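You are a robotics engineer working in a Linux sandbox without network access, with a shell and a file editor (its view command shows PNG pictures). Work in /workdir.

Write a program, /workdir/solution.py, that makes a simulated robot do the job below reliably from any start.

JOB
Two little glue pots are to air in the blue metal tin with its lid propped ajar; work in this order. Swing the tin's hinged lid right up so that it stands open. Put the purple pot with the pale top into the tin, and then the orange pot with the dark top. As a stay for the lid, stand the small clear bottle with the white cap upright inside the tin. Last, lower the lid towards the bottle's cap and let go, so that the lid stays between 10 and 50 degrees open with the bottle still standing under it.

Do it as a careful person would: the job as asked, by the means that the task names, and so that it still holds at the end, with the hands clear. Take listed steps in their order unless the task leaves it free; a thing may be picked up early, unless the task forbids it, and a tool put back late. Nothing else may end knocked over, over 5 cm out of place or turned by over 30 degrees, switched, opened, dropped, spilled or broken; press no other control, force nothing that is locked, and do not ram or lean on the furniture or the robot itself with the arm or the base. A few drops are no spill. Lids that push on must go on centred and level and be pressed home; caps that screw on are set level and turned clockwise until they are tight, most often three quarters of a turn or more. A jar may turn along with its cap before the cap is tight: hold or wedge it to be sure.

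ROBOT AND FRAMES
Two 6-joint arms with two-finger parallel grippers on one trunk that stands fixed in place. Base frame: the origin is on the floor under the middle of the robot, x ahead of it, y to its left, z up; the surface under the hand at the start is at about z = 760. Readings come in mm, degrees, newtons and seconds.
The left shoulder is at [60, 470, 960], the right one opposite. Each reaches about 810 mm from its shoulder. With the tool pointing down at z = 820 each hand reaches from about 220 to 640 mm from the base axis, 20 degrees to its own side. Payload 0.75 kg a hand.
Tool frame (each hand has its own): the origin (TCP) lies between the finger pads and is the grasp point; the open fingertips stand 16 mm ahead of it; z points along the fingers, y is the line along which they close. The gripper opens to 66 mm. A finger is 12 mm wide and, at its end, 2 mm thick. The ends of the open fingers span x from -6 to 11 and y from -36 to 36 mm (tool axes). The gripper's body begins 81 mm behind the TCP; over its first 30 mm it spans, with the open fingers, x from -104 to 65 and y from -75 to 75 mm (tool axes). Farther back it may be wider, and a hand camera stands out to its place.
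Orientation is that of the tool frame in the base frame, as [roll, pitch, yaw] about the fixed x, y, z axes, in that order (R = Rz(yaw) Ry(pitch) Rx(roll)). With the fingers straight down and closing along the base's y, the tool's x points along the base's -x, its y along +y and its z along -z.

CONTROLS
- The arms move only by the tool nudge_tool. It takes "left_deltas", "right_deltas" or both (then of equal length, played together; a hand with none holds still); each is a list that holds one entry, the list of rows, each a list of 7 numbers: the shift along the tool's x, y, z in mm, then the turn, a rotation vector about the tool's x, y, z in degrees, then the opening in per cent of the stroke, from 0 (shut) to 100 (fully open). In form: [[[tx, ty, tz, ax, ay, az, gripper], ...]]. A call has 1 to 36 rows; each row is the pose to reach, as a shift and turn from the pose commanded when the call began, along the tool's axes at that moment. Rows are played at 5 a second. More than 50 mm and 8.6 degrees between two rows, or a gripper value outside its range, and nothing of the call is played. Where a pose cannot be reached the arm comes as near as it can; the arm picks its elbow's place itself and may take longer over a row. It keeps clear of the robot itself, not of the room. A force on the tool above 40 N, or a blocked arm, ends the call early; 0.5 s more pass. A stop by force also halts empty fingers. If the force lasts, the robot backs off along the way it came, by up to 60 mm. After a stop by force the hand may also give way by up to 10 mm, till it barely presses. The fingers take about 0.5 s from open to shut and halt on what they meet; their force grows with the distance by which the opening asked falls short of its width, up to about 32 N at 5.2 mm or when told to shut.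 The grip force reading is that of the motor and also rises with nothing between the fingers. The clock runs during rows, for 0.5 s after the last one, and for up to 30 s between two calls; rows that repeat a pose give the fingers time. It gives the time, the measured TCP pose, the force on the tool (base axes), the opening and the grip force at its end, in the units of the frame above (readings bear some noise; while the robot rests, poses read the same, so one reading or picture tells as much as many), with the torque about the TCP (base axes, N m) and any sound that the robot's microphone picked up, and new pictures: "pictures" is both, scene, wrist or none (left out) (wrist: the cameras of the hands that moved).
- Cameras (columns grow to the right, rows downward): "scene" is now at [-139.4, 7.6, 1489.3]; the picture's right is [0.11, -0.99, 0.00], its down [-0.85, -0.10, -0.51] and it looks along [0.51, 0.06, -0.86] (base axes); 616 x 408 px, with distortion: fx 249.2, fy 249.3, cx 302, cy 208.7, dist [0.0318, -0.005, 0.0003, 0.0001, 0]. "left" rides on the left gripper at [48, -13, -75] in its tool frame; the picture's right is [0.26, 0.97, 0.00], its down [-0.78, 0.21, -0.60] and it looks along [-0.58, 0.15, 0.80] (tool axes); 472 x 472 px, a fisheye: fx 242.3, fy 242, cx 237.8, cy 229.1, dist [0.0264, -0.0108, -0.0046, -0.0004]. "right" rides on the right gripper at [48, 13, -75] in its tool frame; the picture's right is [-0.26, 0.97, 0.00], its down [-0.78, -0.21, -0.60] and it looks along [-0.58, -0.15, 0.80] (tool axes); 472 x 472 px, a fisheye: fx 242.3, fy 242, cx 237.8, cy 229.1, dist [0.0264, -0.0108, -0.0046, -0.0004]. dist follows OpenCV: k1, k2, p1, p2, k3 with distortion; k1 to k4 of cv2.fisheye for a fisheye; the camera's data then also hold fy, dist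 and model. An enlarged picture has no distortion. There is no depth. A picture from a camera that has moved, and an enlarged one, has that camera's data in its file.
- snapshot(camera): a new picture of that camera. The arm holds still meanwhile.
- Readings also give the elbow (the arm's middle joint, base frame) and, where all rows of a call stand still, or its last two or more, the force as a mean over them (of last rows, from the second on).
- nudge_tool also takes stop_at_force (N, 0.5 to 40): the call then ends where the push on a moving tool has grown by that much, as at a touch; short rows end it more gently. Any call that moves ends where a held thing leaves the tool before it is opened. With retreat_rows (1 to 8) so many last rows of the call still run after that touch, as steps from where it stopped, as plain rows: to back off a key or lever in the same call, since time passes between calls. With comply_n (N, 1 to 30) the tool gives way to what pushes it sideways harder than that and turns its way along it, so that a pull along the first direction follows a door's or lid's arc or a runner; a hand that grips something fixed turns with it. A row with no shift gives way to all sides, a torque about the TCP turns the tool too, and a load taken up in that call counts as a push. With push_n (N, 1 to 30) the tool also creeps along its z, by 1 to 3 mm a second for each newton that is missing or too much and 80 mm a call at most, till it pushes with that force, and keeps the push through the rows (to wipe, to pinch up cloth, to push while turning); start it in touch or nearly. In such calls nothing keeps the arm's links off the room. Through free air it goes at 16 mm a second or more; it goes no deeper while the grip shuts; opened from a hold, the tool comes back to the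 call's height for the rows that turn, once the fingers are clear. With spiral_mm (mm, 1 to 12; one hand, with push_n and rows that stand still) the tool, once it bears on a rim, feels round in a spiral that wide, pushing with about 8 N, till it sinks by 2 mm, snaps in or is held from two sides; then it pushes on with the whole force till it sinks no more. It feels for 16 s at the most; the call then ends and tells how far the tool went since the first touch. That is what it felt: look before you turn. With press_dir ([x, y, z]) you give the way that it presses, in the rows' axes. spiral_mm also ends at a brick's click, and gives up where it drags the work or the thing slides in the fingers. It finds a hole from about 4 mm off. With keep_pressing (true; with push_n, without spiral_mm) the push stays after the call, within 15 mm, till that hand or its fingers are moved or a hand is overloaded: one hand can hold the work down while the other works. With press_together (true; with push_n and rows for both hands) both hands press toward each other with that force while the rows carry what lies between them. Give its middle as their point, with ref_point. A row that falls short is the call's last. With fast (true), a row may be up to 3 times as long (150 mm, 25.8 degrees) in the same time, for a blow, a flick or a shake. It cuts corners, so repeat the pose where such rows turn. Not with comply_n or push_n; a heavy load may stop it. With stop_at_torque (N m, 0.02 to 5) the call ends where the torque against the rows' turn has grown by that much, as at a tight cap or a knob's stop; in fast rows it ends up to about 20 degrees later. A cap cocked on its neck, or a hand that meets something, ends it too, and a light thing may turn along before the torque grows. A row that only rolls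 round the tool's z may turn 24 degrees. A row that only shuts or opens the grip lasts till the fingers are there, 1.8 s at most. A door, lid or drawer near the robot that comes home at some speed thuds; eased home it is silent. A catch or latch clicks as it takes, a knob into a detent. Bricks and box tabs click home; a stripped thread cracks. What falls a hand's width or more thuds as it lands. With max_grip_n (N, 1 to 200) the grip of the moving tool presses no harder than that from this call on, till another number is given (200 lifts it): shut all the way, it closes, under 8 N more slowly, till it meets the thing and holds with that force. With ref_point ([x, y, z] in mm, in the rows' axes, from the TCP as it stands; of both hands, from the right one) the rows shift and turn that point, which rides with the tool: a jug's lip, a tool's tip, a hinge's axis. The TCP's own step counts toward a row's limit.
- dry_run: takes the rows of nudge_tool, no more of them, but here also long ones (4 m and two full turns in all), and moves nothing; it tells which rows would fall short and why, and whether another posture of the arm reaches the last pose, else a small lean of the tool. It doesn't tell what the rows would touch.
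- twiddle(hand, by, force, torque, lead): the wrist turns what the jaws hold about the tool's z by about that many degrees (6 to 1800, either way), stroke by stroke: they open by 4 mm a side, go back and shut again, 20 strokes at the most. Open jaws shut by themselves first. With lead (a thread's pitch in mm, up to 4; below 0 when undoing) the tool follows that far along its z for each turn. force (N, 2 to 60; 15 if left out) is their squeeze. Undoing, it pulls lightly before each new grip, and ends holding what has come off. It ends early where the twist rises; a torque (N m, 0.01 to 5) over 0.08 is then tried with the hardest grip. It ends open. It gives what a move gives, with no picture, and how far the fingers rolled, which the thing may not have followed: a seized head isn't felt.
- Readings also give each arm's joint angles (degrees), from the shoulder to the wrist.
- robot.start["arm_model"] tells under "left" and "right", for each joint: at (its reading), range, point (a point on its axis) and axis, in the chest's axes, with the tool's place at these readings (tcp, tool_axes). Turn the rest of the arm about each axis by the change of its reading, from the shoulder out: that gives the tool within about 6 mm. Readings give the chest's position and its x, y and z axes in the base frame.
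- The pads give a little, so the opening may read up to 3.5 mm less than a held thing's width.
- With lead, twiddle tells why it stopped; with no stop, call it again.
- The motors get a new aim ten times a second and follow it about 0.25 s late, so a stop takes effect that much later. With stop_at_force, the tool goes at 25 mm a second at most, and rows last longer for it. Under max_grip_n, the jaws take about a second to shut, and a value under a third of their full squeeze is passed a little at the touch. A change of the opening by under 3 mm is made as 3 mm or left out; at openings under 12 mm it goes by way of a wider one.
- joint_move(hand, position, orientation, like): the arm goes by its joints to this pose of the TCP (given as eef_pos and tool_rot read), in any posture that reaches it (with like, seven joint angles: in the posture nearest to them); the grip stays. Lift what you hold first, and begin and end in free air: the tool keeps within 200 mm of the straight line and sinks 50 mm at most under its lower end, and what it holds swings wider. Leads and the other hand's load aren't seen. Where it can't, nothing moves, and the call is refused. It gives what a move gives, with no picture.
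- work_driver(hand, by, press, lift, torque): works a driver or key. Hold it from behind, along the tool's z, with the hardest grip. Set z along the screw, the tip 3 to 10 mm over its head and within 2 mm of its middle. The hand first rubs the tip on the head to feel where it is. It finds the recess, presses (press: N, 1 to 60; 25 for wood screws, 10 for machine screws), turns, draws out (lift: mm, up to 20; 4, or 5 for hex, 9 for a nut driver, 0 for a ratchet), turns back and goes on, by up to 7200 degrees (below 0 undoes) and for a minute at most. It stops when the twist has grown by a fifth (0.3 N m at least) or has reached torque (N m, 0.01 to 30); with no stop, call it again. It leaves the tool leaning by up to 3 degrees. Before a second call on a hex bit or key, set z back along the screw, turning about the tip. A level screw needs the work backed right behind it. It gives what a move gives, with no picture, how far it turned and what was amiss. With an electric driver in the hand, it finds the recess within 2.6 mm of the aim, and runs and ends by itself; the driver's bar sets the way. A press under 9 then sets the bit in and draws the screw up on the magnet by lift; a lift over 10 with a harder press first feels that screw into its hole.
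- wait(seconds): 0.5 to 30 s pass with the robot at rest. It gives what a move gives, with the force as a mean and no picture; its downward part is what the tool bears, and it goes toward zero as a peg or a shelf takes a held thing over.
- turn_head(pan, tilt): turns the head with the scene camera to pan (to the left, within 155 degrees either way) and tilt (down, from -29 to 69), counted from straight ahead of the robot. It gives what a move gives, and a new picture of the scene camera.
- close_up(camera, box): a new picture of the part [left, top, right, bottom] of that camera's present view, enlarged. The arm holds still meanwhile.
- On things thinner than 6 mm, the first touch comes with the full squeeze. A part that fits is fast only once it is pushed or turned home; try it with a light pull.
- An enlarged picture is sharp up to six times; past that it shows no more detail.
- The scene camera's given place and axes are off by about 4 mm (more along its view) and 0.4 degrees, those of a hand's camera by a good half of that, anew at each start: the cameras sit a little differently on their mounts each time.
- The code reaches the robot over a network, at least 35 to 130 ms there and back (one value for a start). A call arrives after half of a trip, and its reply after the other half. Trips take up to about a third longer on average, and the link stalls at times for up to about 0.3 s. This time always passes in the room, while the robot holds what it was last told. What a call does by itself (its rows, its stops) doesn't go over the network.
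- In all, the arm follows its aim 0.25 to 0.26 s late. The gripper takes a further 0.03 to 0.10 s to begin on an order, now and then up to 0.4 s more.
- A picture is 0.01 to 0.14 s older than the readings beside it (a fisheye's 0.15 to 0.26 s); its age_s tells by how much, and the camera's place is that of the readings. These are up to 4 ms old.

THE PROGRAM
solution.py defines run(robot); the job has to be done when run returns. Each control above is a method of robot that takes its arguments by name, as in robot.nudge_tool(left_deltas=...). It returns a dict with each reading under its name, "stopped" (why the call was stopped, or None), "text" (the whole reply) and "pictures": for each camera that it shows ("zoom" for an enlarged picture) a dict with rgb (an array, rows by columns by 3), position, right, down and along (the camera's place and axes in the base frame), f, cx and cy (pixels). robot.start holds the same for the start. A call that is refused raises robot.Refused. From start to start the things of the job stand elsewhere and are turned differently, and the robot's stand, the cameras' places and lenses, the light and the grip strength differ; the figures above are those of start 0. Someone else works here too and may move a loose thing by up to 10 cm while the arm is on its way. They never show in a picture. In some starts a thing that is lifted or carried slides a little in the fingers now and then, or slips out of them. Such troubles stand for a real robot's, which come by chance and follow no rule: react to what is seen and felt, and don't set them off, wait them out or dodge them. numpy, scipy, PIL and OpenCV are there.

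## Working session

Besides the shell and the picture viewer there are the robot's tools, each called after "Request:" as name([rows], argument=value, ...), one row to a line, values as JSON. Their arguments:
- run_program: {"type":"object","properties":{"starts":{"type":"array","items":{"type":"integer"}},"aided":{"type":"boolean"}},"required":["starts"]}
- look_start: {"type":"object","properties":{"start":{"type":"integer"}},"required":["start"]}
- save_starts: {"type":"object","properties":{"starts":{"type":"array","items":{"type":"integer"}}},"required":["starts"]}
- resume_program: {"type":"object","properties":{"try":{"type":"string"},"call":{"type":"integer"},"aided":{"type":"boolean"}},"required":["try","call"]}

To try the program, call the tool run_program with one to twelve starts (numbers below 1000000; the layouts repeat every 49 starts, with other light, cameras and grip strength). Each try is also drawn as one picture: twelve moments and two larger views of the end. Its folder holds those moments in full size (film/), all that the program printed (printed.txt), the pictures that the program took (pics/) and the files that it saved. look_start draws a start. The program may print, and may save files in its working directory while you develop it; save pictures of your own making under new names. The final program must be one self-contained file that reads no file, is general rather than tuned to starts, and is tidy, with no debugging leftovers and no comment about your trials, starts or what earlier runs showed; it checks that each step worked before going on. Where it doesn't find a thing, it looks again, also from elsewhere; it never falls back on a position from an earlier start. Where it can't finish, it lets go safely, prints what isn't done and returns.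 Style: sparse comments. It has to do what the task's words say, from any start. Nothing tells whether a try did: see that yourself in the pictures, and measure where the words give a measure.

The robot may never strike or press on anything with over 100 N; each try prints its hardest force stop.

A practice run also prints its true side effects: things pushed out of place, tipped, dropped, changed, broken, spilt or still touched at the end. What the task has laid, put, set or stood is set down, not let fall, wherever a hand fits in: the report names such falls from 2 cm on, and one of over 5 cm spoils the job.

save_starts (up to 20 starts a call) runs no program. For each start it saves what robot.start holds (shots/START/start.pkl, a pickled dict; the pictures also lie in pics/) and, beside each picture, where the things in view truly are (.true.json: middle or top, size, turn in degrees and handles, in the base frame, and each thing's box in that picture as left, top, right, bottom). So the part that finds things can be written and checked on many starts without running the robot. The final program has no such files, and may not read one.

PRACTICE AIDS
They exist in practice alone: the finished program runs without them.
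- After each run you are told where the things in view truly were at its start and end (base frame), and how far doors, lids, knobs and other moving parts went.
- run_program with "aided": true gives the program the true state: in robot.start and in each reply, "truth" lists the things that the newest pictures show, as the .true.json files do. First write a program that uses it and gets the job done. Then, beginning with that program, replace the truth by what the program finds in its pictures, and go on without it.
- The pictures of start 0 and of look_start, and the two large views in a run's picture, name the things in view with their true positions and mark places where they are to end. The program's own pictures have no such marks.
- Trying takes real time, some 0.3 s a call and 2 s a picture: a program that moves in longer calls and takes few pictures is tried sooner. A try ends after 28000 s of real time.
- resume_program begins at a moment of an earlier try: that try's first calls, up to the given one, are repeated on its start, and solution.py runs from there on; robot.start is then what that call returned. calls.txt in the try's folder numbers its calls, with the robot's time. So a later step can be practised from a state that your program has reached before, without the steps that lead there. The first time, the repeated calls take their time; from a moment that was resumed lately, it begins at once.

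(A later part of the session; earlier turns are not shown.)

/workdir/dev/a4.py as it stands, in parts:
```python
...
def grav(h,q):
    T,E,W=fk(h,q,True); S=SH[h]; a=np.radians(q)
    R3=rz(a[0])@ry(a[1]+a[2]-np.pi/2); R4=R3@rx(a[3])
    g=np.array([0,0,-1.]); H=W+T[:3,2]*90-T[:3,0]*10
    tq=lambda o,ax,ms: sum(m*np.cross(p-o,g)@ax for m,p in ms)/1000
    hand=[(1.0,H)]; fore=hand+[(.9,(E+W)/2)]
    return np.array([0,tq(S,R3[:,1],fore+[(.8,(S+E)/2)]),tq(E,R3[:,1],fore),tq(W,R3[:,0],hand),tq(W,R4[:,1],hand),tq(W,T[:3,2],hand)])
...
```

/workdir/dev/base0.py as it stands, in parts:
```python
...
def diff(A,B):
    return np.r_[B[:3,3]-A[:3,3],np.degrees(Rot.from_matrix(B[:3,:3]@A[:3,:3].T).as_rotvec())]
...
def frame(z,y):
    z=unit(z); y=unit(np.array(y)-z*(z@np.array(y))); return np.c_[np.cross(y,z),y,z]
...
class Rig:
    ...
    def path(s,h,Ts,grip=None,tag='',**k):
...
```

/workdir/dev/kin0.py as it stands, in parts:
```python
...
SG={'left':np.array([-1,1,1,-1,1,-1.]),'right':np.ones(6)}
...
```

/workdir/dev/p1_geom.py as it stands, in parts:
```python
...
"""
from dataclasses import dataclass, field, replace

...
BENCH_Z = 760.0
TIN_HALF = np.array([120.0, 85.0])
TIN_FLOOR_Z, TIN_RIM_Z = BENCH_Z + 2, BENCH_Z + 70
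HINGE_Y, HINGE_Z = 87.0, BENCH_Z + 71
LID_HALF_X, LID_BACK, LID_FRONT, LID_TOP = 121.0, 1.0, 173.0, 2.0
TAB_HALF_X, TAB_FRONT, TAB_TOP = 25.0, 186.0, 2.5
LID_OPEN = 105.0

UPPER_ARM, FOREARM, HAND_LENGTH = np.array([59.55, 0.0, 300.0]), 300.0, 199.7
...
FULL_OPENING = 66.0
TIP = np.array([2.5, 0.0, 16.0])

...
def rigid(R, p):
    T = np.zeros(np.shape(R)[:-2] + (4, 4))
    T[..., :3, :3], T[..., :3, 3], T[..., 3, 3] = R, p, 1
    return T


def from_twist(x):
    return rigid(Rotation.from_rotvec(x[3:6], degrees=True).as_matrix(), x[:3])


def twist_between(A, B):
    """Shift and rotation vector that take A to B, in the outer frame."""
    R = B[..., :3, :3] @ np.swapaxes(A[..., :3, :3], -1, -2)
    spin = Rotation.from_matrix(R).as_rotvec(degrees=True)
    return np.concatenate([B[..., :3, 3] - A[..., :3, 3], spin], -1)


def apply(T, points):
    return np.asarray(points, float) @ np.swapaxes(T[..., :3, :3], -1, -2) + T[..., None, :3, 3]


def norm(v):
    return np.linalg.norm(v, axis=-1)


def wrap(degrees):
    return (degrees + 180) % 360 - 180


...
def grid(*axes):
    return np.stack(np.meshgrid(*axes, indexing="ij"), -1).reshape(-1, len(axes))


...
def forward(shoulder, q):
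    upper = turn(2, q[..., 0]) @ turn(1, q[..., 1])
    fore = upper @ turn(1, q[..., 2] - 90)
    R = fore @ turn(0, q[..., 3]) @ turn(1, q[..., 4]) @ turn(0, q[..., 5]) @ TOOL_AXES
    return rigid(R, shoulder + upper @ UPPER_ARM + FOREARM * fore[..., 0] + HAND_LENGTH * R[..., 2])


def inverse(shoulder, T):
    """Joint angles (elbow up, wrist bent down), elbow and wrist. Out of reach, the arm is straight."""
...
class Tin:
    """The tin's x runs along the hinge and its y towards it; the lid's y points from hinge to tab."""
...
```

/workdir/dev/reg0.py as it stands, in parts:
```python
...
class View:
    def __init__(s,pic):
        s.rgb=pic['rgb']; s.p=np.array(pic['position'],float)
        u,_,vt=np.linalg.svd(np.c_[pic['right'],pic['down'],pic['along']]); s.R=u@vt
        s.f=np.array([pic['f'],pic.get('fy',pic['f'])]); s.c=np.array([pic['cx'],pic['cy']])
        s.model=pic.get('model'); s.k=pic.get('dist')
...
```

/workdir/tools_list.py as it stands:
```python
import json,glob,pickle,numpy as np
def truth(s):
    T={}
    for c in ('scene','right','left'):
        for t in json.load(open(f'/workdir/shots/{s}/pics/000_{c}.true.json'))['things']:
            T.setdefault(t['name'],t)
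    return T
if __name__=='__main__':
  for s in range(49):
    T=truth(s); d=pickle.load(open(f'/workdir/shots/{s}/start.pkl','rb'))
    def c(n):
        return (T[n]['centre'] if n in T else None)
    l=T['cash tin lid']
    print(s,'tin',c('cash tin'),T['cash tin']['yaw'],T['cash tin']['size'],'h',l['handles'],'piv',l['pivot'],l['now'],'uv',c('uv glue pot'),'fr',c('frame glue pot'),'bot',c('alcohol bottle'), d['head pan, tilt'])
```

View /workdir/pics/m1.png

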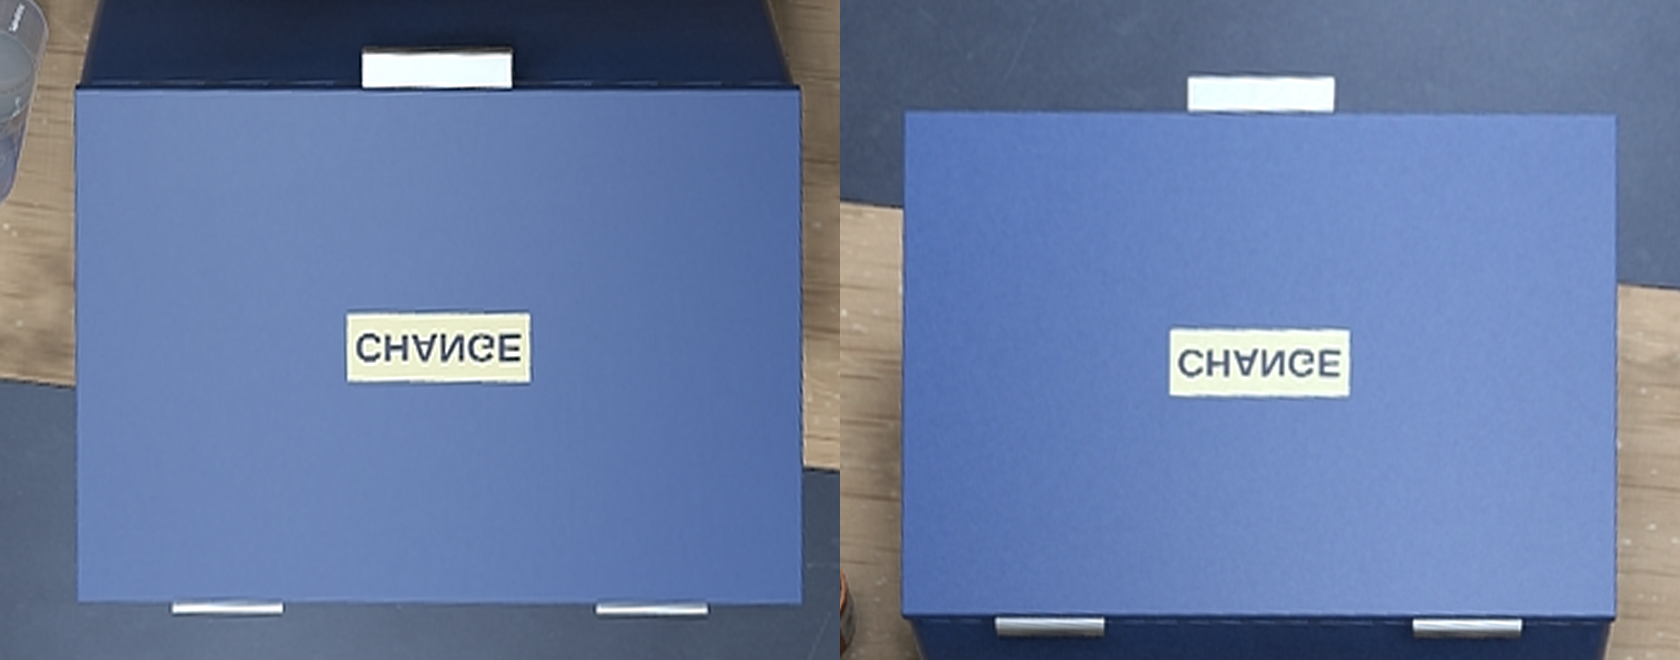

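```bash
cd /workdir/dev; python3 - <<'E'
s=open('p1_geom.py').read()
s=s.replace('''LID_HALF_X, LID_BACK, LID_FRONT, LID_TOP = 121.0, 1.0, 173.0, 2.0
TAB_HALF_X, TAB_FRONT, TAB_TOP = 25.0, 186.0, 2.5
LID_OPEN = 105.0
''','''LID_BOX = np.array([[-120.0, 2, 0], [120, 172, 2]])
TAB_BOX = np.array([[-25.0, 172, -0.5], [25, 185, 2.5]])
LABEL_BOX = np.array([[-30.0, 76, 2], [30, 98, 2]])
TIN_BOX = np.array([[*-TIN_HALF, BENCH_Z], [*TIN_HALF, TIN_RIM_Z]])
LID_OPEN = 105.0
''')
open('p1_geom.py','w').write(s)
E
cat > p2_view.py <<'E'
class View:
    """A picture with its lens and the camera's frame in the world."""

    def __init__(self, picture, frame=None):
        self.rgb = np.asarray(picture["rgb"], np.float32)
        axes = np.column_stack([picture["right"], picture["down"], picture["along"]])
        given = rigid(Rotation.from_matrix(axes).as_matrix(), picture["position"])
        self.frame = given if frame is None else frame
        self.focal = np.array([picture["f"], picture.get("fy", picture["f"])], float)
        self.centre = np.array([picture["cx"], picture["cy"]], float)
        self.model, self.k = picture.get("model"), picture.get("dist")
        self.clear = np.zeros(self.rgb.shape[:2], np.float32)
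        self.clear[2:-2, 2:-2] = 1

    @property
    def eye(self):
        return self.frame[:3, 3]

    def project(self, points):
        d = (np.asarray(points, float) - self.eye) @ self.frame[:3, :3]
        if self.model == "fisheye":
            r = np.hypot(d[..., 0], d[..., 1]) + 1e-9
            t = np.arctan2(r, d[..., 2])
            bent = np.where(t < 1.0, t * np.polyval([*self.k[3::-1], 1], t * t), 3 * t)
            xy = d[..., :2] * (bent / r)[..., None]
        else:
            xy = d[..., :2] / np.maximum(d[..., 2:], 1e-3)
            if self.model:
                r2 = np.minimum((xy**2).sum(-1, keepdims=True), 4)
                xy = xy * (1 + r2 * (self.k[0] + r2 * self.k[1]))
        return xy * self.focal + self.centre

    def pixels_per_mm(self, points):
        return self.focal[0] / norm(np.asarray(points) - self.eye)

    def sees(self, points):
        return sample(self.clear, self.project(points)) > 0.99

    def hide(self, points, grow=7):
        """Leave out the part of the picture that a convex body covers."""
        uv = np.clip(self.project(points), -3000, 3000).astype(np.int32)
        hull = cv2.convexHull(uv)
        cv2.fillConvexPoly(self.clear, hull, 0)
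        cv2.polylines(self.clear, [hull], True, 0, grow)

    def from_above(self, xs, ys, z):
        """The picture laid onto a level plane, indexed [x, y], and where that is valid."""
        uv = self.project(grid(xs, ys, [z]).reshape(len(xs), len(ys), 3))
        return sample(self.rgb, uv), sample(self.clear, uv) > 0.99


def sample(image, uv):
    flat = np.clip(uv, -1e4, 1e4).reshape(-1, 2).astype(np.float32)
    count, width = len(flat), 1024
    flat = np.pad(flat, ((0, width - count % width), (0, 0))).reshape(-1, width, 2)
    values = cv2.remap(image, flat, None, cv2.INTER_LINEAR)
    return values.reshape(-1, *image.shape[2:])[:count].reshape(uv.shape[:-1] + image.shape[2:])


def blur(image, sigma):
    return cv2.GaussianBlur(image, (0, 0), sigma)


def peak_offset(before, at, after):
    return np.clip(0.5 * (after - before) / np.maximum(2 * at - before - after, 1e-9), -1, 1)


class BenchMap:
    """The grain of the wooden bench at 1 mm a pixel, against which cameras are located."""
    XS, YS = np.arange(200.0, 510), np.arange(-640.0, 640)

    def __init__(self, views):
        layers = [self.grain(view, self.YS) for view in views]
        cover = sum(mask for _, mask in layers)
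        self.texture = sum(texture for texture, _ in layers) / np.maximum(cover, 1)
        self.wood = np.minimum(cover, 1)

    def grain(self, view, ys):
        rgb, valid = view.from_above(self.XS, ys, BENCH_Z)
        red, _, blue = np.moveaxis(blur(rgb, 1), -1, 0)
        wood = valid & (red > 1.04 * blue) & (red < 2.4 * blue) & (red > 40)
        mask = cv2.erode(wood.astype(np.float32), np.ones((5, 5)))
        light = np.log(rgb.mean(2) + 5) * mask
        fine, broad = (blur(light, s) / (blur(mask, s) + 1e-4) for s in (1, 6))
        return np.clip(fine - broad, -0.06, 0.06) * mask, mask

    def matches(self, view, search, half):
        """Pairs of bench points: where a patch seems to be, and where the map has it."""
        reach = min(1.9 * (view.eye[2] - BENCH_Z) + 60, 1100)
        first, last = np.searchsorted(self.YS, view.eye[1] + np.array([-reach, reach]))
        if last - first < 4 * half:
            return np.zeros((2, 0, 3))
        texture, mask = self.grain(view, self.YS[first:last])
        pairs = []
        for i, j in grid(np.arange(half, len(self.XS) - half, 14), np.arange(first + half, last - half, 14)):
            seems = np.array([self.XS[i], self.YS[j], BENCH_Z])
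            own = np.s_[i - half:i + half + 1, j - first - half:j - first + half + 1]
            if norm(seems - view.eye) > reach or mask[own].mean() < 0.85:
                continue
            if self.wood[i - half:i + half + 1, j - half:j + half + 1].mean() < 0.6:
                continue
            a, b = max(0, i - half - search), max(0, j - half - search)
            area = self.texture[a:i + half + search + 1, b:j + half + search + 1]
            score = cv2.matchTemplate(area, texture[own], cv2.TM_CCOEFF_NORMED)
            _, best, _, (v, u) = cv2.minMaxLoc(score)
            if best > 0.45 and 0 < u < score.shape[0] - 1 and 0 < v < score.shape[1] - 1:
                x = self.XS[a + half + u] + peak_offset(*score[u - 1:u + 2, v])
                y = self.YS[b + half + v] + peak_offset(*score[u, v - 1:v + 2])
                pairs.append((seems, (x, y, BENCH_Z)))
        return np.reshape(pairs, (-1, 2, 3)).swapaxes(0, 1)

    def locate(self, view, search):
        """Correct view.frame. Gives the covariance of the result, or None if the grain is not found."""
        guess = view.frame
        for radius, half in ((search, 20), (8, 16), (4, 14)):
            seems, truly = self.matches(view, radius, half)
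            if len(seems) < 20:
                view.frame = guess
                return None
            rays, eye = seems - view.eye, view.eye

            def misses(x):
                d, p = rays @ from_twist(x)[:3, :3].T, eye + x[:3]
                return (p + d * (BENCH_Z - p[2]) / d[:, 2:] - truly)[:, :2].ravel()

            x = np.zeros(6)
            for scale in (radius / 3, radius / 8, 0):
                fit = least_squares(misses, x, loss="cauchy", f_scale=max(scale, 0.6))
                x = fit.x
            view.frame = rigid(from_twist(x)[:3, :3] @ view.frame[:3, :3], eye + x[:3])
        good = norm(fit.fun.reshape(-1, 2)) < 1.2
        if good.sum() < 20 or good.mean() < 0.7:
            view.frame = guess
            return None
        return np.linalg.inv(fit.jac.T @ fit.jac + 1e-6 * np.eye(6))


def edge_normals(view, points, tangents):
    uv = view.project(points)
    along = view.project(points + 0.5 * tangents) - uv
    return uv, along[..., ::-1] * [1, -1] / (norm(along)[..., None] + 1e-9)


def fit_edges(view, model, start, slack, reaches, image=None):
    """Move a model's outline onto the picture's edges.

    model(x) gives outline points and tangents; it is shown the first x, too, to settle which are visible.
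    Gives x and, for each point, whether it is in view and whether it has found an edge.
    """
    image = blur(np.sqrt(view.rgb) if image is None else image, 0.7).reshape(*view.clear.shape, -1)
    x = start = np.array(start, float)
    for reach in reaches:
        outline = model(x)
        points, tangents = outline(x)
        uv, normal = edge_normals(view, points, tangents)
        scale = view.pixels_per_mm(points)
        span = np.maximum(reach * scale, 2.0)
        steps = span[:, None] * np.linspace(-1, 1, 8 * int(span.max(initial=2) / 2) + 1)
        probes = uv[:, None] + steps[..., None] * normal[:, None]
        across = normal[:, None] * 0.75
        strength = norm(sum(sample(image, probes + side + across) - sample(image, probes + side - across)
                            for side in np.multiply.outer([-2, 0, 2], across[..., ::-1] * [1, -1]))
                        .reshape(*steps.shape, -1)) / 3
        in_view = (sample(view.clear, probes) > 0.99).all(1)
        best = (strength * (1 - 0.5 * (steps / span[:, None]) ** 2)).argmax(1)
        rows, k = np.arange(len(uv)), np.clip(best, 1, steps.shape[1] - 2)
        offset = steps[rows, k] + peak_offset(*(strength[rows, k + d] for d in (-1, 0, 1))) * np.diff(steps)[:, 0]
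        found = in_view & (best == k) & (strength[rows, k] > 0.3)
        edge = uv + offset[:, None] * normal
        weight = found * np.minimum(strength[rows, k], 1)

        def misses(x):
            return ((view.project(outline(x)[0]) - edge) * normal).sum(1)

        for _ in range(3):
            robust = weight / np.hypot(1, misses(x) / np.maximum(span / 3, 0.8))
            x = least_squares(lambda x: np.r_[misses(x) * robust, (x - start) / slack], x, max_nfev=8).x
    return x, in_view, found & (np.abs(misses(x)) < np.maximum(1.2 * scale, 1.2))


def line_points(a, b, spacing, trim=2.0):
    a, b = np.array(a, float), np.array(b, float)
    length = norm(b - a)
    t = np.linspace(trim, length - trim, max(2, round(length / spacing)))
    return np.stack([a + np.outer(t, b - a) / length, np.tile((b - a) / length, (len(t), 1))])


def box_outline(box, eye, spacing):
    """Points and tangents on the silhouette of a box, seen from eye in the box's own frame."""
    facing = np.array([eye < box[0], eye > box[1]])
    parts = [np.zeros((2, 0, 3))]
    for axis in range(3):
        i, j = (axis + 1) % 3, (axis + 2) % 3
        for a, b in grid([0, 1], [0, 1]):
            if facing[a, i] != facing[b, j] and box[1, axis] - box[0, axis] > 8:
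                ends = box.copy()
                ends[:, i], ends[:, j] = box[a, i], box[b, j]
                parts.append(line_points(*ends, spacing))
    return np.concatenate(parts, 1)


def behind_box(box, eye, points):
    with np.errstate(divide="ignore", invalid="ignore"):
        t = (box[:, None] - eye) / (points - eye)
    enter, leave = t.min(0).max(1), t.max(0).min(1)
    return (enter < leave) & (leave > 0) & (enter < 1 - 1 / norm(points - eye))


def tin_outline(tin, eye):
    """The edges that show from eye: a function of the tin's state, and each point's part."""
    body, lid = tin.body(), tin.lid()
    body_eye, lid_eye = (apply(np.linalg.inv(T), [eye])[0] for T in (body, lid))
    parts = {"lid": box_outline(LID_BOX, lid_eye, 7), "tab": box_outline(TAB_BOX, lid_eye, 2.5)}
    parts["tab"] = parts["tab"][:, parts["tab"][0, :, 1] > TAB_BOX[0, 1] + 1]
    if lid_eye[2] > 0.2 * norm(lid_eye):
        parts["label"] = box_outline(LABEL_BOX, lid_eye, 5)
    walls = []
    for axis, sign in grid([0, 1], [-1, 1]):
        ends = np.array([-TIN_HALF + 10, TIN_HALF - 10])
        ends[:, axis] = sign * TIN_HALF[axis]
        if sign * body_eye[axis] > TIN_HALF[axis] + 15:
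            walls.append(line_points(*np.c_[ends, [BENCH_Z] * 2], 14))
        if tin.angle > 8:
            walls.append(line_points(*np.c_[ends, [TIN_RIM_Z] * 2], 7))
    if walls:
        parts["body"] = np.concatenate(walls, 1)
    names = np.concatenate([[name] * part.shape[1] for name, part in parts.items()])
    local = np.concatenate(list(parts.values()), 1)

    def outline(state):
        frames = np.where((names == "body")[:, None, None], state.body(), state.lid())
        points, tangents = (frames[:, :3, :3] @ local[..., None])[..., 0]
        return points + frames[:, :3, 3], tangents

    world = outline(tin)[0]
    in_lid, in_body = (apply(np.linalg.inv(T), world) for T in (lid, body))
    hidden = behind_box(LID_BOX + [[0, 0, 0.8], [0, 0, -0.8]], lid_eye, in_lid) & (names != "lid")
    hidden |= behind_box(TAB_BOX + [[-1], [1]], lid_eye, in_lid) & (names != "tab")
    hidden |= behind_box(TIN_BOX + [[1], [-1]], body_eye, in_body)
    names, local = names[~hidden], local[:, ~hidden]
    return outline, names


def fit_tin(view, tin, slack, reaches, with_range=False):
    """Refine a tin. Gives it, the share of its outline that was found for each part, and its range error."""
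    ahead = view.frame[:3, 2]
    names = []

    def model(x):
        outline, names[:] = tin_outline(Tin(*x[:4]), view.eye)

        def placed(x):
            points, tangents = outline(Tin(*x[:4]))
            return points + x[4] * ahead, tangents
        return placed

    start = [tin.x, tin.y, tin.yaw, tin.angle, 0]
    x, in_view, found = fit_edges(view, model, start, [*slack, 20 if with_range else 1e-3], reaches)
    parts = {name: in_view & (np.array(names) == name) for name in set(names)} | {"all": in_view}
    shares = {name: found[part].mean() for name, part in parts.items() if part.sum() >= 8}
    return Tin(*x[:4]), shares, x[4]


def blueness(rgb):
    red, green, blue = np.moveaxis(rgb + 8, -1, 0)
    return np.clip((np.log(blue / red) - 0.25) / 0.25, 0, 1) * (green > 0.95 * red)


def shut_tin_guesses(view, count=3):
    """Places where a blue rectangle of the lid's size, with a label in its middle, lies at the lid's height."""
    step = 4.0
    xs, ys = np.arange(120, 800, step), np.arange(-720, 720, step)
    rgb, _ = view.from_above(xs, ys, HINGE_Z + LID_BOX[1, 2])
    light = np.log(rgb[..., 2] + 20)
    blue = blueness(rgb) * np.exp(-blur(np.abs(light - blur(light, 1.5)), 1) / 0.1)
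    blue *= np.clip(rgb[..., 2] / np.percentile(rgb[..., 2], 60), 0, 1)
    offsets = grid(*[np.arange(-42, 43) * step] * 2).reshape(85, 85, 2)
    yaws, scores = np.arange(0, 180, 4.0), []
    for yaw in yaws:
        local = np.abs(Tin(0, 0, yaw).local(offsets))
        out = (local - TIN_HALF).max(-1)
        label = (local < (LABEL_BOX[1, :2] - LABEL_BOX[0, :2]) / 2).all(-1)
        zones = ((out < -16) & ~label, 0.6), ((out < 0) & (out >= -16), 0.8), ((out >= 0) & (out < 16), -0.8), (label, -0.4)
        scores.append(cv2.filter2D(blue.astype(np.float32), -1, sum(w * z / z.sum() for z, w in zones)))
    scores, guesses = np.array(scores), []
    scores[:, (xs < 260) | (xs > 640)] = -9
    for _ in range(count):
        k, i, j = np.unravel_index(scores.argmax(), scores.shape)
        guesses.append(Tin(xs[i], ys[j], yaws[k]))
        scores[:, max(0, i - 12):i + 12, max(0, j - 12):j + 12] = -9
    return guesses


def with_tab_in_front(view, tin):
    """Of the two ways round, the one whose tab lies on something pale."""
    spots = grid(np.linspace(-20, 20, 9), TAB_BOX[0, 1] + np.array([4.0, 8]), TAB_BOX[1:, 2])
    ways = tin, replace(tin, yaw=wrap(tin.yaw + 180))

    def paleness(way):
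        tab, left, right = (np.median(sample(view.rgb, view.project(apply(way.lid(), spots + [dx, 0, 0]))).min(1))
                            for dx in (0, -50, 50))
        return tab - min(left, right)
    return max(ways, key=paleness)


E
cat > mk.sh <<'E'
#!/bin/bash
# mk.sh: concatenate parts into lib.py (for offline use)
cd /workdir/dev; cat p[0-9]_*.py > lib.py
E
chmod +x mk.sh; ./mk.sh; cat > t1.py <<'E'
from lib import *
import pickle,sys,time
sys.path.insert(0,'/workdir')
from tools_list import truth
np.set_printoptions(precision=1,suppress=True,linewidth=200)
bad=0
for s in range(49):
    d=pickle.load(open(f'../shots/{s}/start.pkl','rb')); T=truth(s)['cash tin']; v=View(d['pictures']['scene']); t0=time.time()
    G=shut_tin_guesses(v); t,sh,_=fit_tin(v,with_tab_in_front(v,G[0]),[20,20,10,1e-3],(14,8,4)); t=with_tab_in_front(v,t)
    e=np.array([t.x-T['centre'][0],t.y-T['centre'][1],wrap(t.yaw-T['yaw'])])
    if np.abs(e).max()>12 or s<4: print(s,e,np.array([G[0].x-t.x,G[0].y-t.y]),{k:round(float(x),2) for k,x in sh.items()},round(time.time()-t0,1))
for s in (3,6,10,22):
    D=pickle.load(open(f'../runs/008_start{s}/log.pkl','rb')); L=D['log']
    v=View([e for e in L if e['tag']=='head'][0]['r']['pictures']['scene']); g=shut_tin_guesses(v)[0]
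    z=View([e for e in L if e['tag']=='map'][1]['r']['pictures']['zoom'])
    t,sh,dr=fit_tin(z,with_tab_in_front(z,g),[20,20,10,1e-3],(14,8,4,2),True)
    print(s,t,{k:round(float(x),2) for k,x in sh.items()},dr,truth(s)['cash tin']['centre'])
E
python3 t1.py
```

```text
0 [ 3.   3.6 -0.3] [6.  0.4] {np.str_('lid'): 0.94, np.str_('label'): 1.0, np.str_('tab'): 1.0, np.str_('body'): 1.0, 'all': 0.97} 0.2
1 [10.6  5.4  0.9] [5.4 0.6] {np.str_('lid'): 0.94, np.str_('label'): 1.0, np.str_('tab'): 1.0, np.str_('body'): 1.0, 'all': 0.96} 0.2
2 [-1.7 -0.7  0. ] [ 2.7 -1.3] {np.str_('lid'): 0.95, np.str_('label'): 1.0, np.str_('tab'): 1.0, np.str_('body'): 1.0, 'all': 0.97} 0.2
3 [ 0.1 -6.8 -0.2] [-0.1 -0.2] {np.str_('lid'): 0.93, np.str_('label'): 1.0, np.str_('tab'): 1.0, np.str_('body'): 1.0, 'all': 0.96} 0.2
14 [14.4  4.4 -0.1] [5.6 2.6] {np.str_('lid'): 0.92, np.str_('label'): 1.0, np.str_('tab'): 1.0, np.str_('body'): 0.83, 'all': 0.93} 0.2
28 [16.7 -4.1  0. ] [1.3 2.1] {np.str_('lid'): 0.91, np.str_('label'): 1.0, np.str_('tab'): 1.0, np.str_('body'): 1.0, 'all': 0.95} 0.2
40 [12.9 -8.7  0.2] [ 3.1 -1.3] {np.str_('lid'): 0.88, np.str_('label'): 1.0, np.str_('tab'): 1.0, np.str_('body'): 1.0, 'all': 0.93} 0.2
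3 Tin(x=np.float64(429.4568262208437), y=np.float64(-95.38458827469907), yaw=np.float64(-96.15331709681489), angle=np.float64(1.692465700064883e-05)) {np.str_('lid'): 0.85, np.str_('label'): 1.0, np.str_('tab'): 1.0, np.str_('body'): 1.0, 'all': 0.91} -4.0547376866220315 [428.0, -89.0, 795.0]
6 Tin(x=np.float64(426.2134879685773), y=np.float64(-164.95897487276477), yaw=np.float64(80.31195046626422), angle=np.float64(-2.546348670343296e-05)) {np.str_('lid'): 1.0, np.str_('label'): 1.0, np.str_('body'): 1.0, 'all': 1.0} -0.535565919688917 [424.0, -164.0, 795.0]
10 Tin(x=np.float64(452.3917866044837), y=np.float64(-20.981223032960518), yaw=np.float64(161.7325905130705), angle=np.float64(1.8495452617046209e-06)) {np.str_('lid'): 0.94, np.str_('label'): 1.0, np.str_('tab'): 0.83, np.str_('body'): 1.0, 'all': 0.94} 0.9656907875117927 [447.0, -28.0, 795.0]
22 Tin(x=np.float64(410.3710614381969), y=np.float64(-86.76130680950374), yaw=np.float64(84.25032377725601), angle=np.float64(-3.1050013128072145e-05)) {np.str_('lid'): 0.93, np.str_('label'): 1.0, np.str_('tab'): 0.33, np.str_('body'): 1.0, 'all': 0.85} 12.52975588993057 [415.0, -86.0, 795.0]
```

```bash
cd /workdir/dev; cat > t2.py <<'E'
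from lib import *
import pickle,sys,time
np.set_printoptions(precision=2,suppress=True,linewidth=200)
def read_frame(r,h): return rigid(Rotation.from_euler('xyz',r[h+'_tool_rot'],degrees=True).as_matrix(),r[h+'_eef_pos'])
def outline(p):
    half=33+p[0]; parts=[]
    for s in(-1,1):
        parts+=[line_points([p[1],s*half,16],[p[2],s*half,16],1,1.5),
                line_points([p[2],s*(half+p[3]),16],[p[2]+p[4]*25,s*(half+p[3]+.36*25),-9],2,1.5),
                line_points([p[1],s*half,16],[p[1]-p[5]*30,s*(half+.06*30),-14],2,1.5)]
    return np.concatenate(parts,1)
V=[]
for s in range(49):
    d=pickle.load(open(f'../shots/{s}/start.pkl','rb'))
    for h in('left','right'):
        v=View(d['pictures'][h]); v.frame=np.linalg.inv(read_frame(d,h))@v.frame; V.append(v)
print(np.mean([v.frame for v in V[::2]],0),np.mean([v.frame for v in V[1::2]],0),sep='\n')
p=np.array([.4,-2.5,7.5,0,.27,.34])
for it in range(3):
    X=[];Q=[];Sh=[]
    for v in V:
        P,Tn=outline(p)
        img=np.log(v.rgb.max(2)+10)*4
        x,iv,f=fit_edges(v,lambda x:lambda x:(P-x,Tn),[0,0,0],[10]*3,(8,4,2,1),img)
        if f.mean()>.8:
            def model(y):
                def o(y):
                    pp=p.copy(); pp[[1,4,5]]+=y[3:]*[1,.02,.02]; A,B=outline(pp); return A-y[:3],B
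                return o
            try:
                y,iv,f2=fit_edges(v,model,[*x,0,0,0],[10]*6,(1.5,1),img); Sh.append(y[3:]*[1,.02,.02])
            except Exception as e: pass
            X.append(x)
        Q.append(f.mean())
    X=np.array(X); print(p,len(X),np.median(Q),'mean',X.mean(0),'sd',X.std(0),'shape',np.median(Sh,0),np.std(Sh,0))
    p[[1,4,5]]+=np.median(Sh,0)
E
python3 t2.py
```

```text
[[  0.26  -0.78  -0.58  47.64]
 [  0.97   0.21   0.15 -12.61]
 [  0.    -0.6    0.8  -75.41]
 [  0.     0.     0.     1.  ]]
[[ -0.26  -0.78  -0.58  47.82]
 [  0.97  -0.21  -0.15  12.66]
 [ -0.    -0.6    0.8  -75.51]
 [  0.     0.     0.     1.  ]]
[ 0.4  -2.5   7.5   0.    0.27  0.34] 98 1.0 mean [-0.77  0.39  0.48] sd [2.16 1.44 2.44] shape [-0.23 -0.04 -0.05] [0.16 0.01 0.01]
[ 0.4  -2.73  7.5   0.    0.23  0.29] 98 1.0 mean [-0.96  0.38 -0.18] sd [2.15 1.44 2.42] shape [-0. -0. -0.] [0.18 0.01 0.01]
[ 0.4  -2.73  7.5   0.    0.23  0.29] 98 1.0 mean [-0.96  0.38 -0.18] sd [2.15 1.44 2.42] shape [ 0.01 -0.    0.  ] [0.17 0.01 0.01]
```

```bash
cd /workdir/dev; python3 - <<'E'
s=open('p1_geom.py').read()
s=s.replace("TIP = np.array([2.5, 0.0, 16.0])","TIP, TIP_HALF_WIDTH, FINGER_TAPER = np.array([3.3, 0.0, 16.0]), 5.1, np.array([-0.29, 0.23])")
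open('p1_geom.py','w').write(s)
s=open('p2_view.py').read()
a=s.index('    def locate(self'); b=s.index('def edge_normals')
s=s[:a]+'''    def locate(self, view, search):
        """Gives rays in the camera's axes and the bench points they meet, or None if the grain is not found."""
        view = copy(view)
        for radius, half in ((search, 20), (8, 16), (4, 14)):
            seems, truly = self.matches(view, radius, half)
            if len(seems) < 20:
                return None
            frame, rays = view.frame, (seems - view.eye) @ view.frame[:3, :3]
            x = np.zeros(6)
            for scale in (radius / 3, radius / 8, 0):
                fit = least_squares(lambda x: (on_bench(frame @ from_twist(x), rays) - truly[:, :2]).ravel(),
                                    x, loss="cauchy", f_scale=max(scale, 0.6))
                x = fit.x
            view.frame = frame @ from_twist(x)
        good = norm(fit.fun.reshape(-1, 2)) < 1.2
        if good.sum() < 20 or good.mean() < 0.7:
            return None
        some = np.flatnonzero(good)[np.linspace(0, good.sum() - 1, min(good.sum(), 40)).astype(int)]
        return rays[some], truly[some]


def on_bench(camera, rays):
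    d, eye = rays @ camera[:3, :3].T, camera[:3, 3]
    return eye[:2] + d[:, :2] * (BENCH_Z - eye[2]) / d[:, 2:]


'''+s[b:]
open('p2_view.py','w').write(s)
s=open('p1_geom.py').read()
s=s.replace("from dataclasses import","from copy import copy\nfrom dataclasses import")
open('p1_geom.py','w').write(s)
E
cat > t3.py <<'E'
from lib import *
import pickle,sys,time
from a4 import grav
sys.path.insert(0,'/workdir')
from tools_list import truth
np.set_printoptions(precision=2,suppress=True,linewidth=200)
def read_frame(r,h): return rigid(Rotation.from_euler('xyz',r[h+'_tool_rot'],degrees=True).as_matrix(),r[h+'_eef_pos'])
SH={'left':np.array([60,470,960.]),'right':np.array([60,-470,960.])}
def finger_outline():
    parts=[];lo,hi=TIP[0]-TIP_HALF_WIDTH,TIP[0]+TIP_HALF_WIDTH
    for s in(-1,1):
        y=s*33.4
        parts+=[line_points([lo,y,16],[hi,y,16],1,1.5),line_points([hi,y,16],[hi+.23*25,y+s*9,-9],2,1.5),line_points([lo,y,16],[lo-.29*30,y+s*1.8,-14],2,1.5)]
    return np.concatenate(parts,1)
import os
for s in (3,6,10,22):
    D=pickle.load(open(f'../runs/008_start{s}/log.pkl','rb')); L=D['log']
    Z=[View(e['r']['pictures']['zoom']) for e in L if e['tag']=='map']; M=BenchMap(Z); S0=Z[0].frame
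    if not os.path.exists(f'/tmp/obs{s}.pkl'):
      obs=[];mount={}
      for h in SH:
        E=[e for e in L if h in e['r'].get('pictures',{})]
        v=View(E[0]['r']['pictures'][h]); v.frame=np.linalg.inv(read_frame(E[0]['r'],h))@v.frame
        img=np.mean([np.log(e['r']['pictures'][h]['rgb'].max(2)+10.) for e in E[:5]],0).astype(np.float32)*4
        P,Tn=finger_outline(); x,iv,f=fit_edges(v,lambda x:lambda x:(P-x,Tn),[0,0,0],[10]*3,(8,4,2,1),img)
        print('tips',x,f.mean()); mount[h]=rigid(v.frame[:3,:3],v.eye+x)
        for e in E:
            v=View(e['r']['pictures'][h]); m=M.locate(v,36)
            if m is not None: obs.append((h,inverse(SH[h],read_frame(e['r'],h))[0],m[0],(m[1]-S0[:3,3])@S0[:3,:3]))
      pickle.dump((obs,mount),open(f'/tmp/obs{s}.pkl','wb'))
    obs,mount=pickle.load(open(f'/tmp/obs{s}.pkl','rb'))
    TT=rigid(np.eye(3),TIP)
    def cam(h,q,a): return forward(SH[h]+a[9:12],q+a[:6]+np.r_[0,a[12:14],0,0,0]*grav(h,q))@TT@from_twist(np.r_[a[14:17],a[6:9]])@np.linalg.inv(TT)@mount[h]
    Wh=[];Js=[]
    for h,q,r,sr in obs:
        def hit(x): return on_bench(forward(SH[h],q)@from_twist(x)@mount[h],r).ravel()
        J=np.stack([(hit(np.eye(6)[i]*.01)-hit(np.zeros(6)))/.01 for i in range(6)],1); Js.append(J)
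        J=J*[.5,.5,.5,.15,.15,.1]; Wh.append(np.linalg.inv(np.linalg.cholesky(J@J.T+.4**2*np.eye(len(J)))))
    for name,extra in(('plain',[1e-3]*8),('base',[2]*3+[1e-3]*5),('base+sag',[2]*3+[1,1]+[1e-3]*3),('sag',[1e-3]*3+[1,1]+[1e-3]*3),('all',[2]*3+[1,1]+[1]*3)):
      pri=np.r_[[5,5,8,.5,.5,.5],np.tile(np.r_[[1.5,.7,.7,3,3,3],[.25]*3,extra],2)]
      def res(x,O,raw=False):
        out=[]
        for i in O:
            h,q,r,sr=obs[i]; a=x[6:23] if h=='left' else x[23:]
            e=(on_bench(cam(h,q,a),r)-on_bench(S0@from_twist(x[:6]),sr)).ravel()
            out.append(np.linalg.lstsq(Js[i],e,rcond=None)[0] if raw else Wh[i]@e)
        return np.array(out) if raw else np.r_[np.concatenate(out),x/pri]
      al=range(len(obs)); few=[i for h in SH for i in [k for k in al if obs[k][0]==h][:6]]
      x=least_squares(res,np.zeros(40),args=(al,),x_scale=pri).x; x2=least_squares(res,np.zeros(40),args=(few,),x_scale=pri).x
      z=copy(Z[1]); z.frame=S0@from_twist(x[:6]); T=truth(s)['cash tin']; t,sh,dr=fit_tin(z,Tin(*T['centre'][:2],T['yaw']),[20,20,10,1e-3],(14,8,4,2),True)
      rms=lambda e:np.sqrt((e**2).mean(0))
      print(s,name.ljust(9),len(obs),rms(res(x,al,True)),'few',rms(res(x2,al,True)),'tin',np.array([t.x-T['centre'][0],t.y-T['centre'][1],dr]),'sag',x[18:20],x[35:37], x[20:23] if name=='all' else '')
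E
./mk.sh; python3 t3.py
```

```text
tips [-2.49 -0.53  0.58] 1.0
tips [-3.41 -0.61  0.56] 1.0
3 plain     42 [0.46 0.5  1.16 0.16 0.12 0.06] few [0.51 0.48 1.22 0.18 0.14 0.06] tin [7.6  4.11 5.03] sag [0. 0.] [-0.  0.] 
3 base      42 [0.43 0.47 1.15 0.17 0.12 0.06] few [0.49 0.46 1.2  0.19 0.14 0.07] tin [7.05 3.56 4.28] sag [0. 0.] [-0.  0.] 
3 base+sag  42 [0.44 0.45 1.09 0.16 0.12 0.06] few [0.48 0.46 1.18 0.18 0.13 0.07] tin [6.73 4.09 5.09] sag [0.44 0.18] [-0.25  1.46] 
3 sag       42 [0.45 0.48 1.09 0.16 0.12 0.06] few [0.49 0.48 1.18 0.18 0.13 0.06] tin [7.29 4.65 5.33] sag [0.47 0.26] [-0.25  1.62] 
3 all       42 [0.39 0.39 1.1  0.16 0.12 0.06] few [0.49 0.47 1.2  0.18 0.13 0.07] tin [6.68 4.13 5.98] sag [0.45 0.59] [-0.19  1.63] [-0.24  0.45 -0.14]
tips [-0.41  3.36  3.18] 1.0
tips [ 0.58  0.78 -1.39] 1.0
6 plain     42 [0.79 0.79 0.6  0.17 0.18 0.08] few [1.05 1.01 0.61 0.2  0.22 0.08] tin [-2.97  0.94  6.44] sag [0. 0.] [0. 0.] 
6 base      42 [0.56 0.58 0.47 0.17 0.18 0.07] few [0.78 0.74 0.55 0.22 0.22 0.08] tin [-2.62  0.49  3.32] sag [0. 0.] [0. 0.] 
6 base+sag  42 [0.53 0.6  0.45 0.17 0.17 0.07] few [0.77 0.74 0.53 0.23 0.22 0.08] tin [-3.1   0.36  3.96] sag [0.07 1.16] [0.26 0.06] 
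6 sag       42 [0.66 0.78 0.54 0.17 0.18 0.09] few [0.96 0.99 0.56 0.23 0.22 0.09] tin [-3.89  0.62  6.56] sag [0.19 1.76] [0.49 0.59] 
6 all       42 [0.46 0.58 0.43 0.17 0.17 0.07] few [0.76 0.7  0.52 0.23 0.21 0.08] tin [-3.32  0.31  3.62] sag [0.07 1.09] [ 0.3  -0.08] [ 0.15  0.22 -0.04]
tips [0.17 1.37 0.25] 1.0
tips [ 2.9  -1.14 -6.2 ] 1.0
10 plain     44 [0.5  0.6  0.51 0.13 0.12 0.08] few [0.59 0.62 0.53 0.16 0.13 0.08] tin [-0.95  0.7   4.97] sag [-0. -0.] [-0. -0.] 
10 base      44 [0.51 0.58 0.49 0.14 0.12 0.08] few [0.59 0.64 0.52 0.16 0.13 0.08] tin [-0.91  0.59  5.9 ] sag [-0. -0.] [0. 0.] 
10 base+sag  44 [0.49 0.58 0.46 0.13 0.12 0.08] few [0.61 0.62 0.51 0.14 0.14 0.08] tin [-0.9   0.23  5.75] sag [-0.19 -0.93] [ 0.12 -0.2 ] 
10 sag       44 [0.49 0.59 0.46 0.13 0.12 0.08] few [0.6  0.61 0.51 0.14 0.14 0.09] tin [-0.78  0.43  5.05] sag [-0.23 -0.94] [ 0.01 -0.21] 
10 all       44 [0.39 0.51 0.46 0.12 0.12 0.08] few [0.46 0.63 0.5  0.13 0.14 0.09] tin [-1.14  0.3   5.99] sag [-0.2  -0.83] [ 0.18 -0.27] [-0.1   0.32 -0.3 ]
tips [0.27 1.07 2.1 ] 0.9875
tips [-4.6  -0.64  3.24] 1.0
22 plain     42 [1.07 0.91 0.77 0.23 0.29 0.14] few [1.23 1.25 0.91 0.3  0.34 0.13] tin [2.   1.06 3.38] sag [ 0. -0.] [-0. -0.] 
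22 base      42 [1.01 0.84 0.71 0.22 0.29 0.09] few [1.12 1.23 0.79 0.29 0.32 0.12] tin [ 2.05 -0.06  4.29] sag [ 0. -0.] [-0.  0.] 
22 base+sag  42 [1.   0.83 0.7  0.22 0.29 0.09] few [1.14 1.22 0.81 0.29 0.31 0.11] tin [2.26 0.27 4.23] sag [ 0.1  -0.28] [-0.28  0.91] 
22 sag       42 [1.06 0.89 0.76 0.22 0.29 0.13] few [1.31 1.28 0.92 0.29 0.33 0.13] tin [2.3  1.38 3.34] sag [ 0.07 -0.8 ] [-0.31  0.17] 
22 all       42 [0.87 0.81 0.68 0.22 0.29 0.09] few [1.3  1.5  0.77 0.3  0.31 0.1 ] tin [ 1.96 -0.18  3.88] sag [ 0.12 -0.44] [-0.15  0.06] [-0.1   0.2  -0.69]
```

```bash
cd /workdir/dev; python3 - <<'E'
s=open('t3.py').read()
a=s.index('    def cam(h,q,a)'); b=s.index('    Wh=[]')
s=s[:a]+'''    GR={id(o[1]):grav(o[0],o[1]) for o in obs}
    def cam(h,q,a):
        g=GR[id(q)]
        return forward(SH[h]+a[9:12],q+a[:6]+np.r_[0,a[12:14],0,0,0]*g+np.r_[0,0,0,a[14:17]]*np.tanh(g/.005)+np.r_[0,0,0,a[17:20]]*g+a[20:26]*q/100)@TT@from_twist(np.r_[0,0,0,a[6:9]])@np.linalg.inv(TT)@mount[h]
    def lens(r,k):
        t=np.arctan2(norm(r[:,:2]),r[:,2]); t2=t*(1+k[0]+k[1]*t*t); return np.c_[r[:,:2]/norm(r[:,:2])[:,None]*np.sin(t2)[:,None],np.cos(t2)]
'''+s[b:]
a=s.index('    for name,extra in'); b=s.index('      pri=')
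s=s[:a]+'''    e=1e-4
    for name,extra in(('base',[2]*3+[e]*16),('lens',[2]*3+[e]*14+[.01,.01]),('play',[2]*3+[e]*2+[.5]*3+[e]*11),('sag',[2]*3+[1]*2+[e]*3+[10]*3+[e]*8),('gear',[2]*3+[e]*8+[1]*6+[e]*2)):
'''+s[b:]
s=s.replace("x[6:23] if h=='left' else x[23:]","x[6:34] if h=='left' else x[34:]").replace("on_bench(cam(h,q,a),r)-","on_bench(cam(h,q,a),lens(r,a[26:28]))-").replace("np.zeros(40)","np.zeros(62)")
s=s.replace("; x2=least_squares(res,np.zeros(62),args=(few,),x_scale=pri).x","").replace("'few',rms(res(x2,al,True)),","").replace("'sag',x[18:20],x[35:37], x[20:23] if name=='all' else ''","(x*(100 if name=='lens' else 1))[(pri>2e-4)&(np.r_[[0]*6,np.tile(np.arange(28),2)]>11)]")
s=s.replace("for s in (3,6,10,22)","for s in (3,6,22)")
open('t4.py','w').write(s)
E
python3 t4.py
```

```text
3 base      42 [0.42 0.46 1.15 0.17 0.12 0.06] tin [7.04 3.56 4.34] []
3 lens      42 [0.45 0.43 1.14 0.16 0.11 0.06] tin [6.82 3.53 5.82] [-0.25  0.13 -0.23  0.17]
3 play      42 [0.46 0.48 1.14 0.16 0.11 0.06] tin [7.25 3.66 4.5 ] [-0.03 -0.03  0.01 -0.06  0.03 -0.12]
3 sag       42 [0.47 0.44 1.09 0.16 0.11 0.06] tin [6.84 4.14 5.33] [ 0.43  0.48 -1.02 -2.1   0.14 -0.24  1.48 -1.79 -0.02 -0.34]
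3 gear      42 [0.44 0.46 1.11 0.17 0.11 0.06] tin [7.   4.14 6.19] [-0.24  0.2  -0.19  0.07  0.08 -0.05 -0.07 -0.67 -0.27  0.17 -0.13  0.  ]
6 base      42 [0.56 0.58 0.47 0.17 0.18 0.07] tin [-2.65  0.51  3.29] []
6 lens      42 [0.58 0.59 0.48 0.17 0.18 0.07] tin [-2.69  0.47  3.56] [-0.08  0.09 -0.05  0.04]
6 play      42 [0.57 0.57 0.47 0.17 0.17 0.06] tin [-2.53  0.45  3.36] [-0.05  0.03  0.32 -0.02  0.01 -0.1 ]
6 sag       42 [0.55 0.6  0.45 0.17 0.16 0.07] tin [-2.89  0.26  3.95] [ 0.02  0.95 -2.26  1.37  0.77  0.25 -0.05 -1.45  0.5  -0.37]
6 gear      42 [0.57 0.56 0.44 0.16 0.16 0.07] tin [-3.19 -0.05  6.63] [-0.28 -0.58 -0.64  0.35 -0.54 -0.   -0.05  0.04 -0.36  0.2  -0.22 -0.02]
22 base      42 [1.01 0.84 0.71 0.22 0.29 0.09] tin [ 2.05 -0.08  4.27] []
22 lens      42 [0.97 0.82 0.69 0.22 0.29 0.09] tin [ 2.03 -0.37  4.23] [-0.14  0.11  0.09  0.05]
22 play      42 [0.98 0.82 0.7  0.23 0.3  0.09] tin [ 2.06 -0.13  4.28] [ 0.01 -0.   -0.03  0.02  0.04  0.03]
22 sag       42 [0.97 0.82 0.69 0.22 0.3  0.09] tin [2.21 0.18 4.2 ] [ 0.11 -0.43  0.35  0.67 -0.14 -0.26  0.76  1.12  0.92  0.07]
22 gear      42 [0.97 0.81 0.7  0.22 0.3  0.09] tin [ 1.92 -0.1   5.95] [-0.21 -0.07 -0.2  -0.1  -0.03 -0.04  0.01 -0.59 -0.41 -0.12 -0.41 -0.02]
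```

```bash
cd /workdir/dev; python3 - <<'E'
s=open('t4.py').read()
a=s.index('    for name,extra in'); b=s.index('      pri=')
s=s[:a]+'''    SG={}
    for h in SH:
        prev=None
        for ee in L:
            if ee.get('hand')==h:
                if prev is not None and h in ee['r'].get('pictures',{}):
                    B=ee['cmd'][h]; d=twist_between(B,prev); n=max(norm(d[:3])/30,norm(d[3:])/6); Pp=rigid(from_twist(d/n)[:3,:3]@B[:3,:3],B[:3,3]+d[:3]/n)
                    v=inverse(SH[h],B)[0]-inverse(SH[h],Pp)[0]; q=inverse(SH[h],read_frame(ee['r'],h))[0]
                    for o in obs:
                        if o[0]==h and norm(o[1]-q)<1e-6: SG[id(o[1])]=np.tanh(v/.5)
                prev=ee['cmd'][h]
    for name,extra in(('base',[2]*3+[e]*16),('dir',[2]*3+[e]*8+[1]*6+[e]*2)):
'''+s[b:]
s=s.replace("a[20:26]*q/100","a[20:26]*SG[id(q)]")
s+='''      if s==22 and name=='dir': print(res(x,al,True)[:21])
'''
open('t5.py','w').write(s)
E
python3 t5.py
```

```text
3 base      42 [0.42 0.46 1.15 0.17 0.12 0.06] tin [7.04 3.56 4.34] []
3 dir       42 [0.42 0.48 1.11 0.15 0.12 0.06] tin [6.87 3.46 5.53] [-0.02 -0.06 -0.1  -0.01 -0.02 -0.02  0.02  0.04 -0.04  0.06 -0.02 -0.01]
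6 base      42 [0.56 0.58 0.47 0.17 0.18 0.07] tin [-2.65  0.51  3.29] []
6 dir       42 [0.55 0.56 0.47 0.17 0.17 0.07] tin [-2.79  0.6   4.22] [-0.01 -0.   -0.05 -0.01 -0.    0.   -0.   -0.04 -0.06  0.05 -0.05 -0.02]
22 base      42 [1.01 0.84 0.71 0.22 0.29 0.09] tin [ 2.05 -0.08  4.27] []
22 dir       42 [0.98 0.86 0.66 0.22 0.29 0.1 ] tin [ 1.76 -0.36  4.59] [-0.02 -0.02 -0.02 -0.02  0.03 -0.02  0.05  0.04  0.02 -0.02  0.01 -0.03]
[[ 0.28 -0.04 -0.21  0.04  0.01 -0.01]
 [ 0.57 -0.22 -0.63 -0.29 -0.1  -0.03]
 [-0.39 -0.26 -0.4  -0.02  0.16 -0.08]
 [ 0.47 -0.34 -0.52  0.11  0.   -0.03]
 [ 0.61  0.57  0.57  0.32 -0.19 -0.08]
 [-0.13 -0.41  0.18 -0.09 -0.08  0.  ]
 [-1.06  0.23  0.44  0.1   0.04 -0.  ]
 [ 0.23 -0.06  0.39 -0.01  0.05 -0.08]
 [ 0.47  0.94  0.96  0.34  0.03 -0.1 ]
 [-0.48 -0.73 -0.58  0.02  0.12 -0.02]
 [ 0.66 -1.29  0.27 -0.11 -0.    0.01]
 [-0.48 -0.59  0.42 -0.17  0.14 -0.02]
 [ 0.35  0.14  0.23 -0.   -0.07  0.12]
 [ 0.31 -0.62  0.07 -0.13 -0.13 -0.06]
 [ 0.99  0.19  1.12  0.25 -0.2  -0.03]
 [ 0.   -0.17  0.42 -0.16 -0.06  0.04]
 [ 0.05  0.88 -0.31  0.02  0.02 -0.05]
 [-0.08  0.26 -0.34  0.09  0.01 -0.02]
 [-0.72 -0.42 -0.6  -0.03 -0.01  0.1 ]
 [-0.16 -0.6   0.25 -0.15 -0.04  0.08]
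 [-0.13 -0.09  0.23  0.06 -0.05  0.04]]
```

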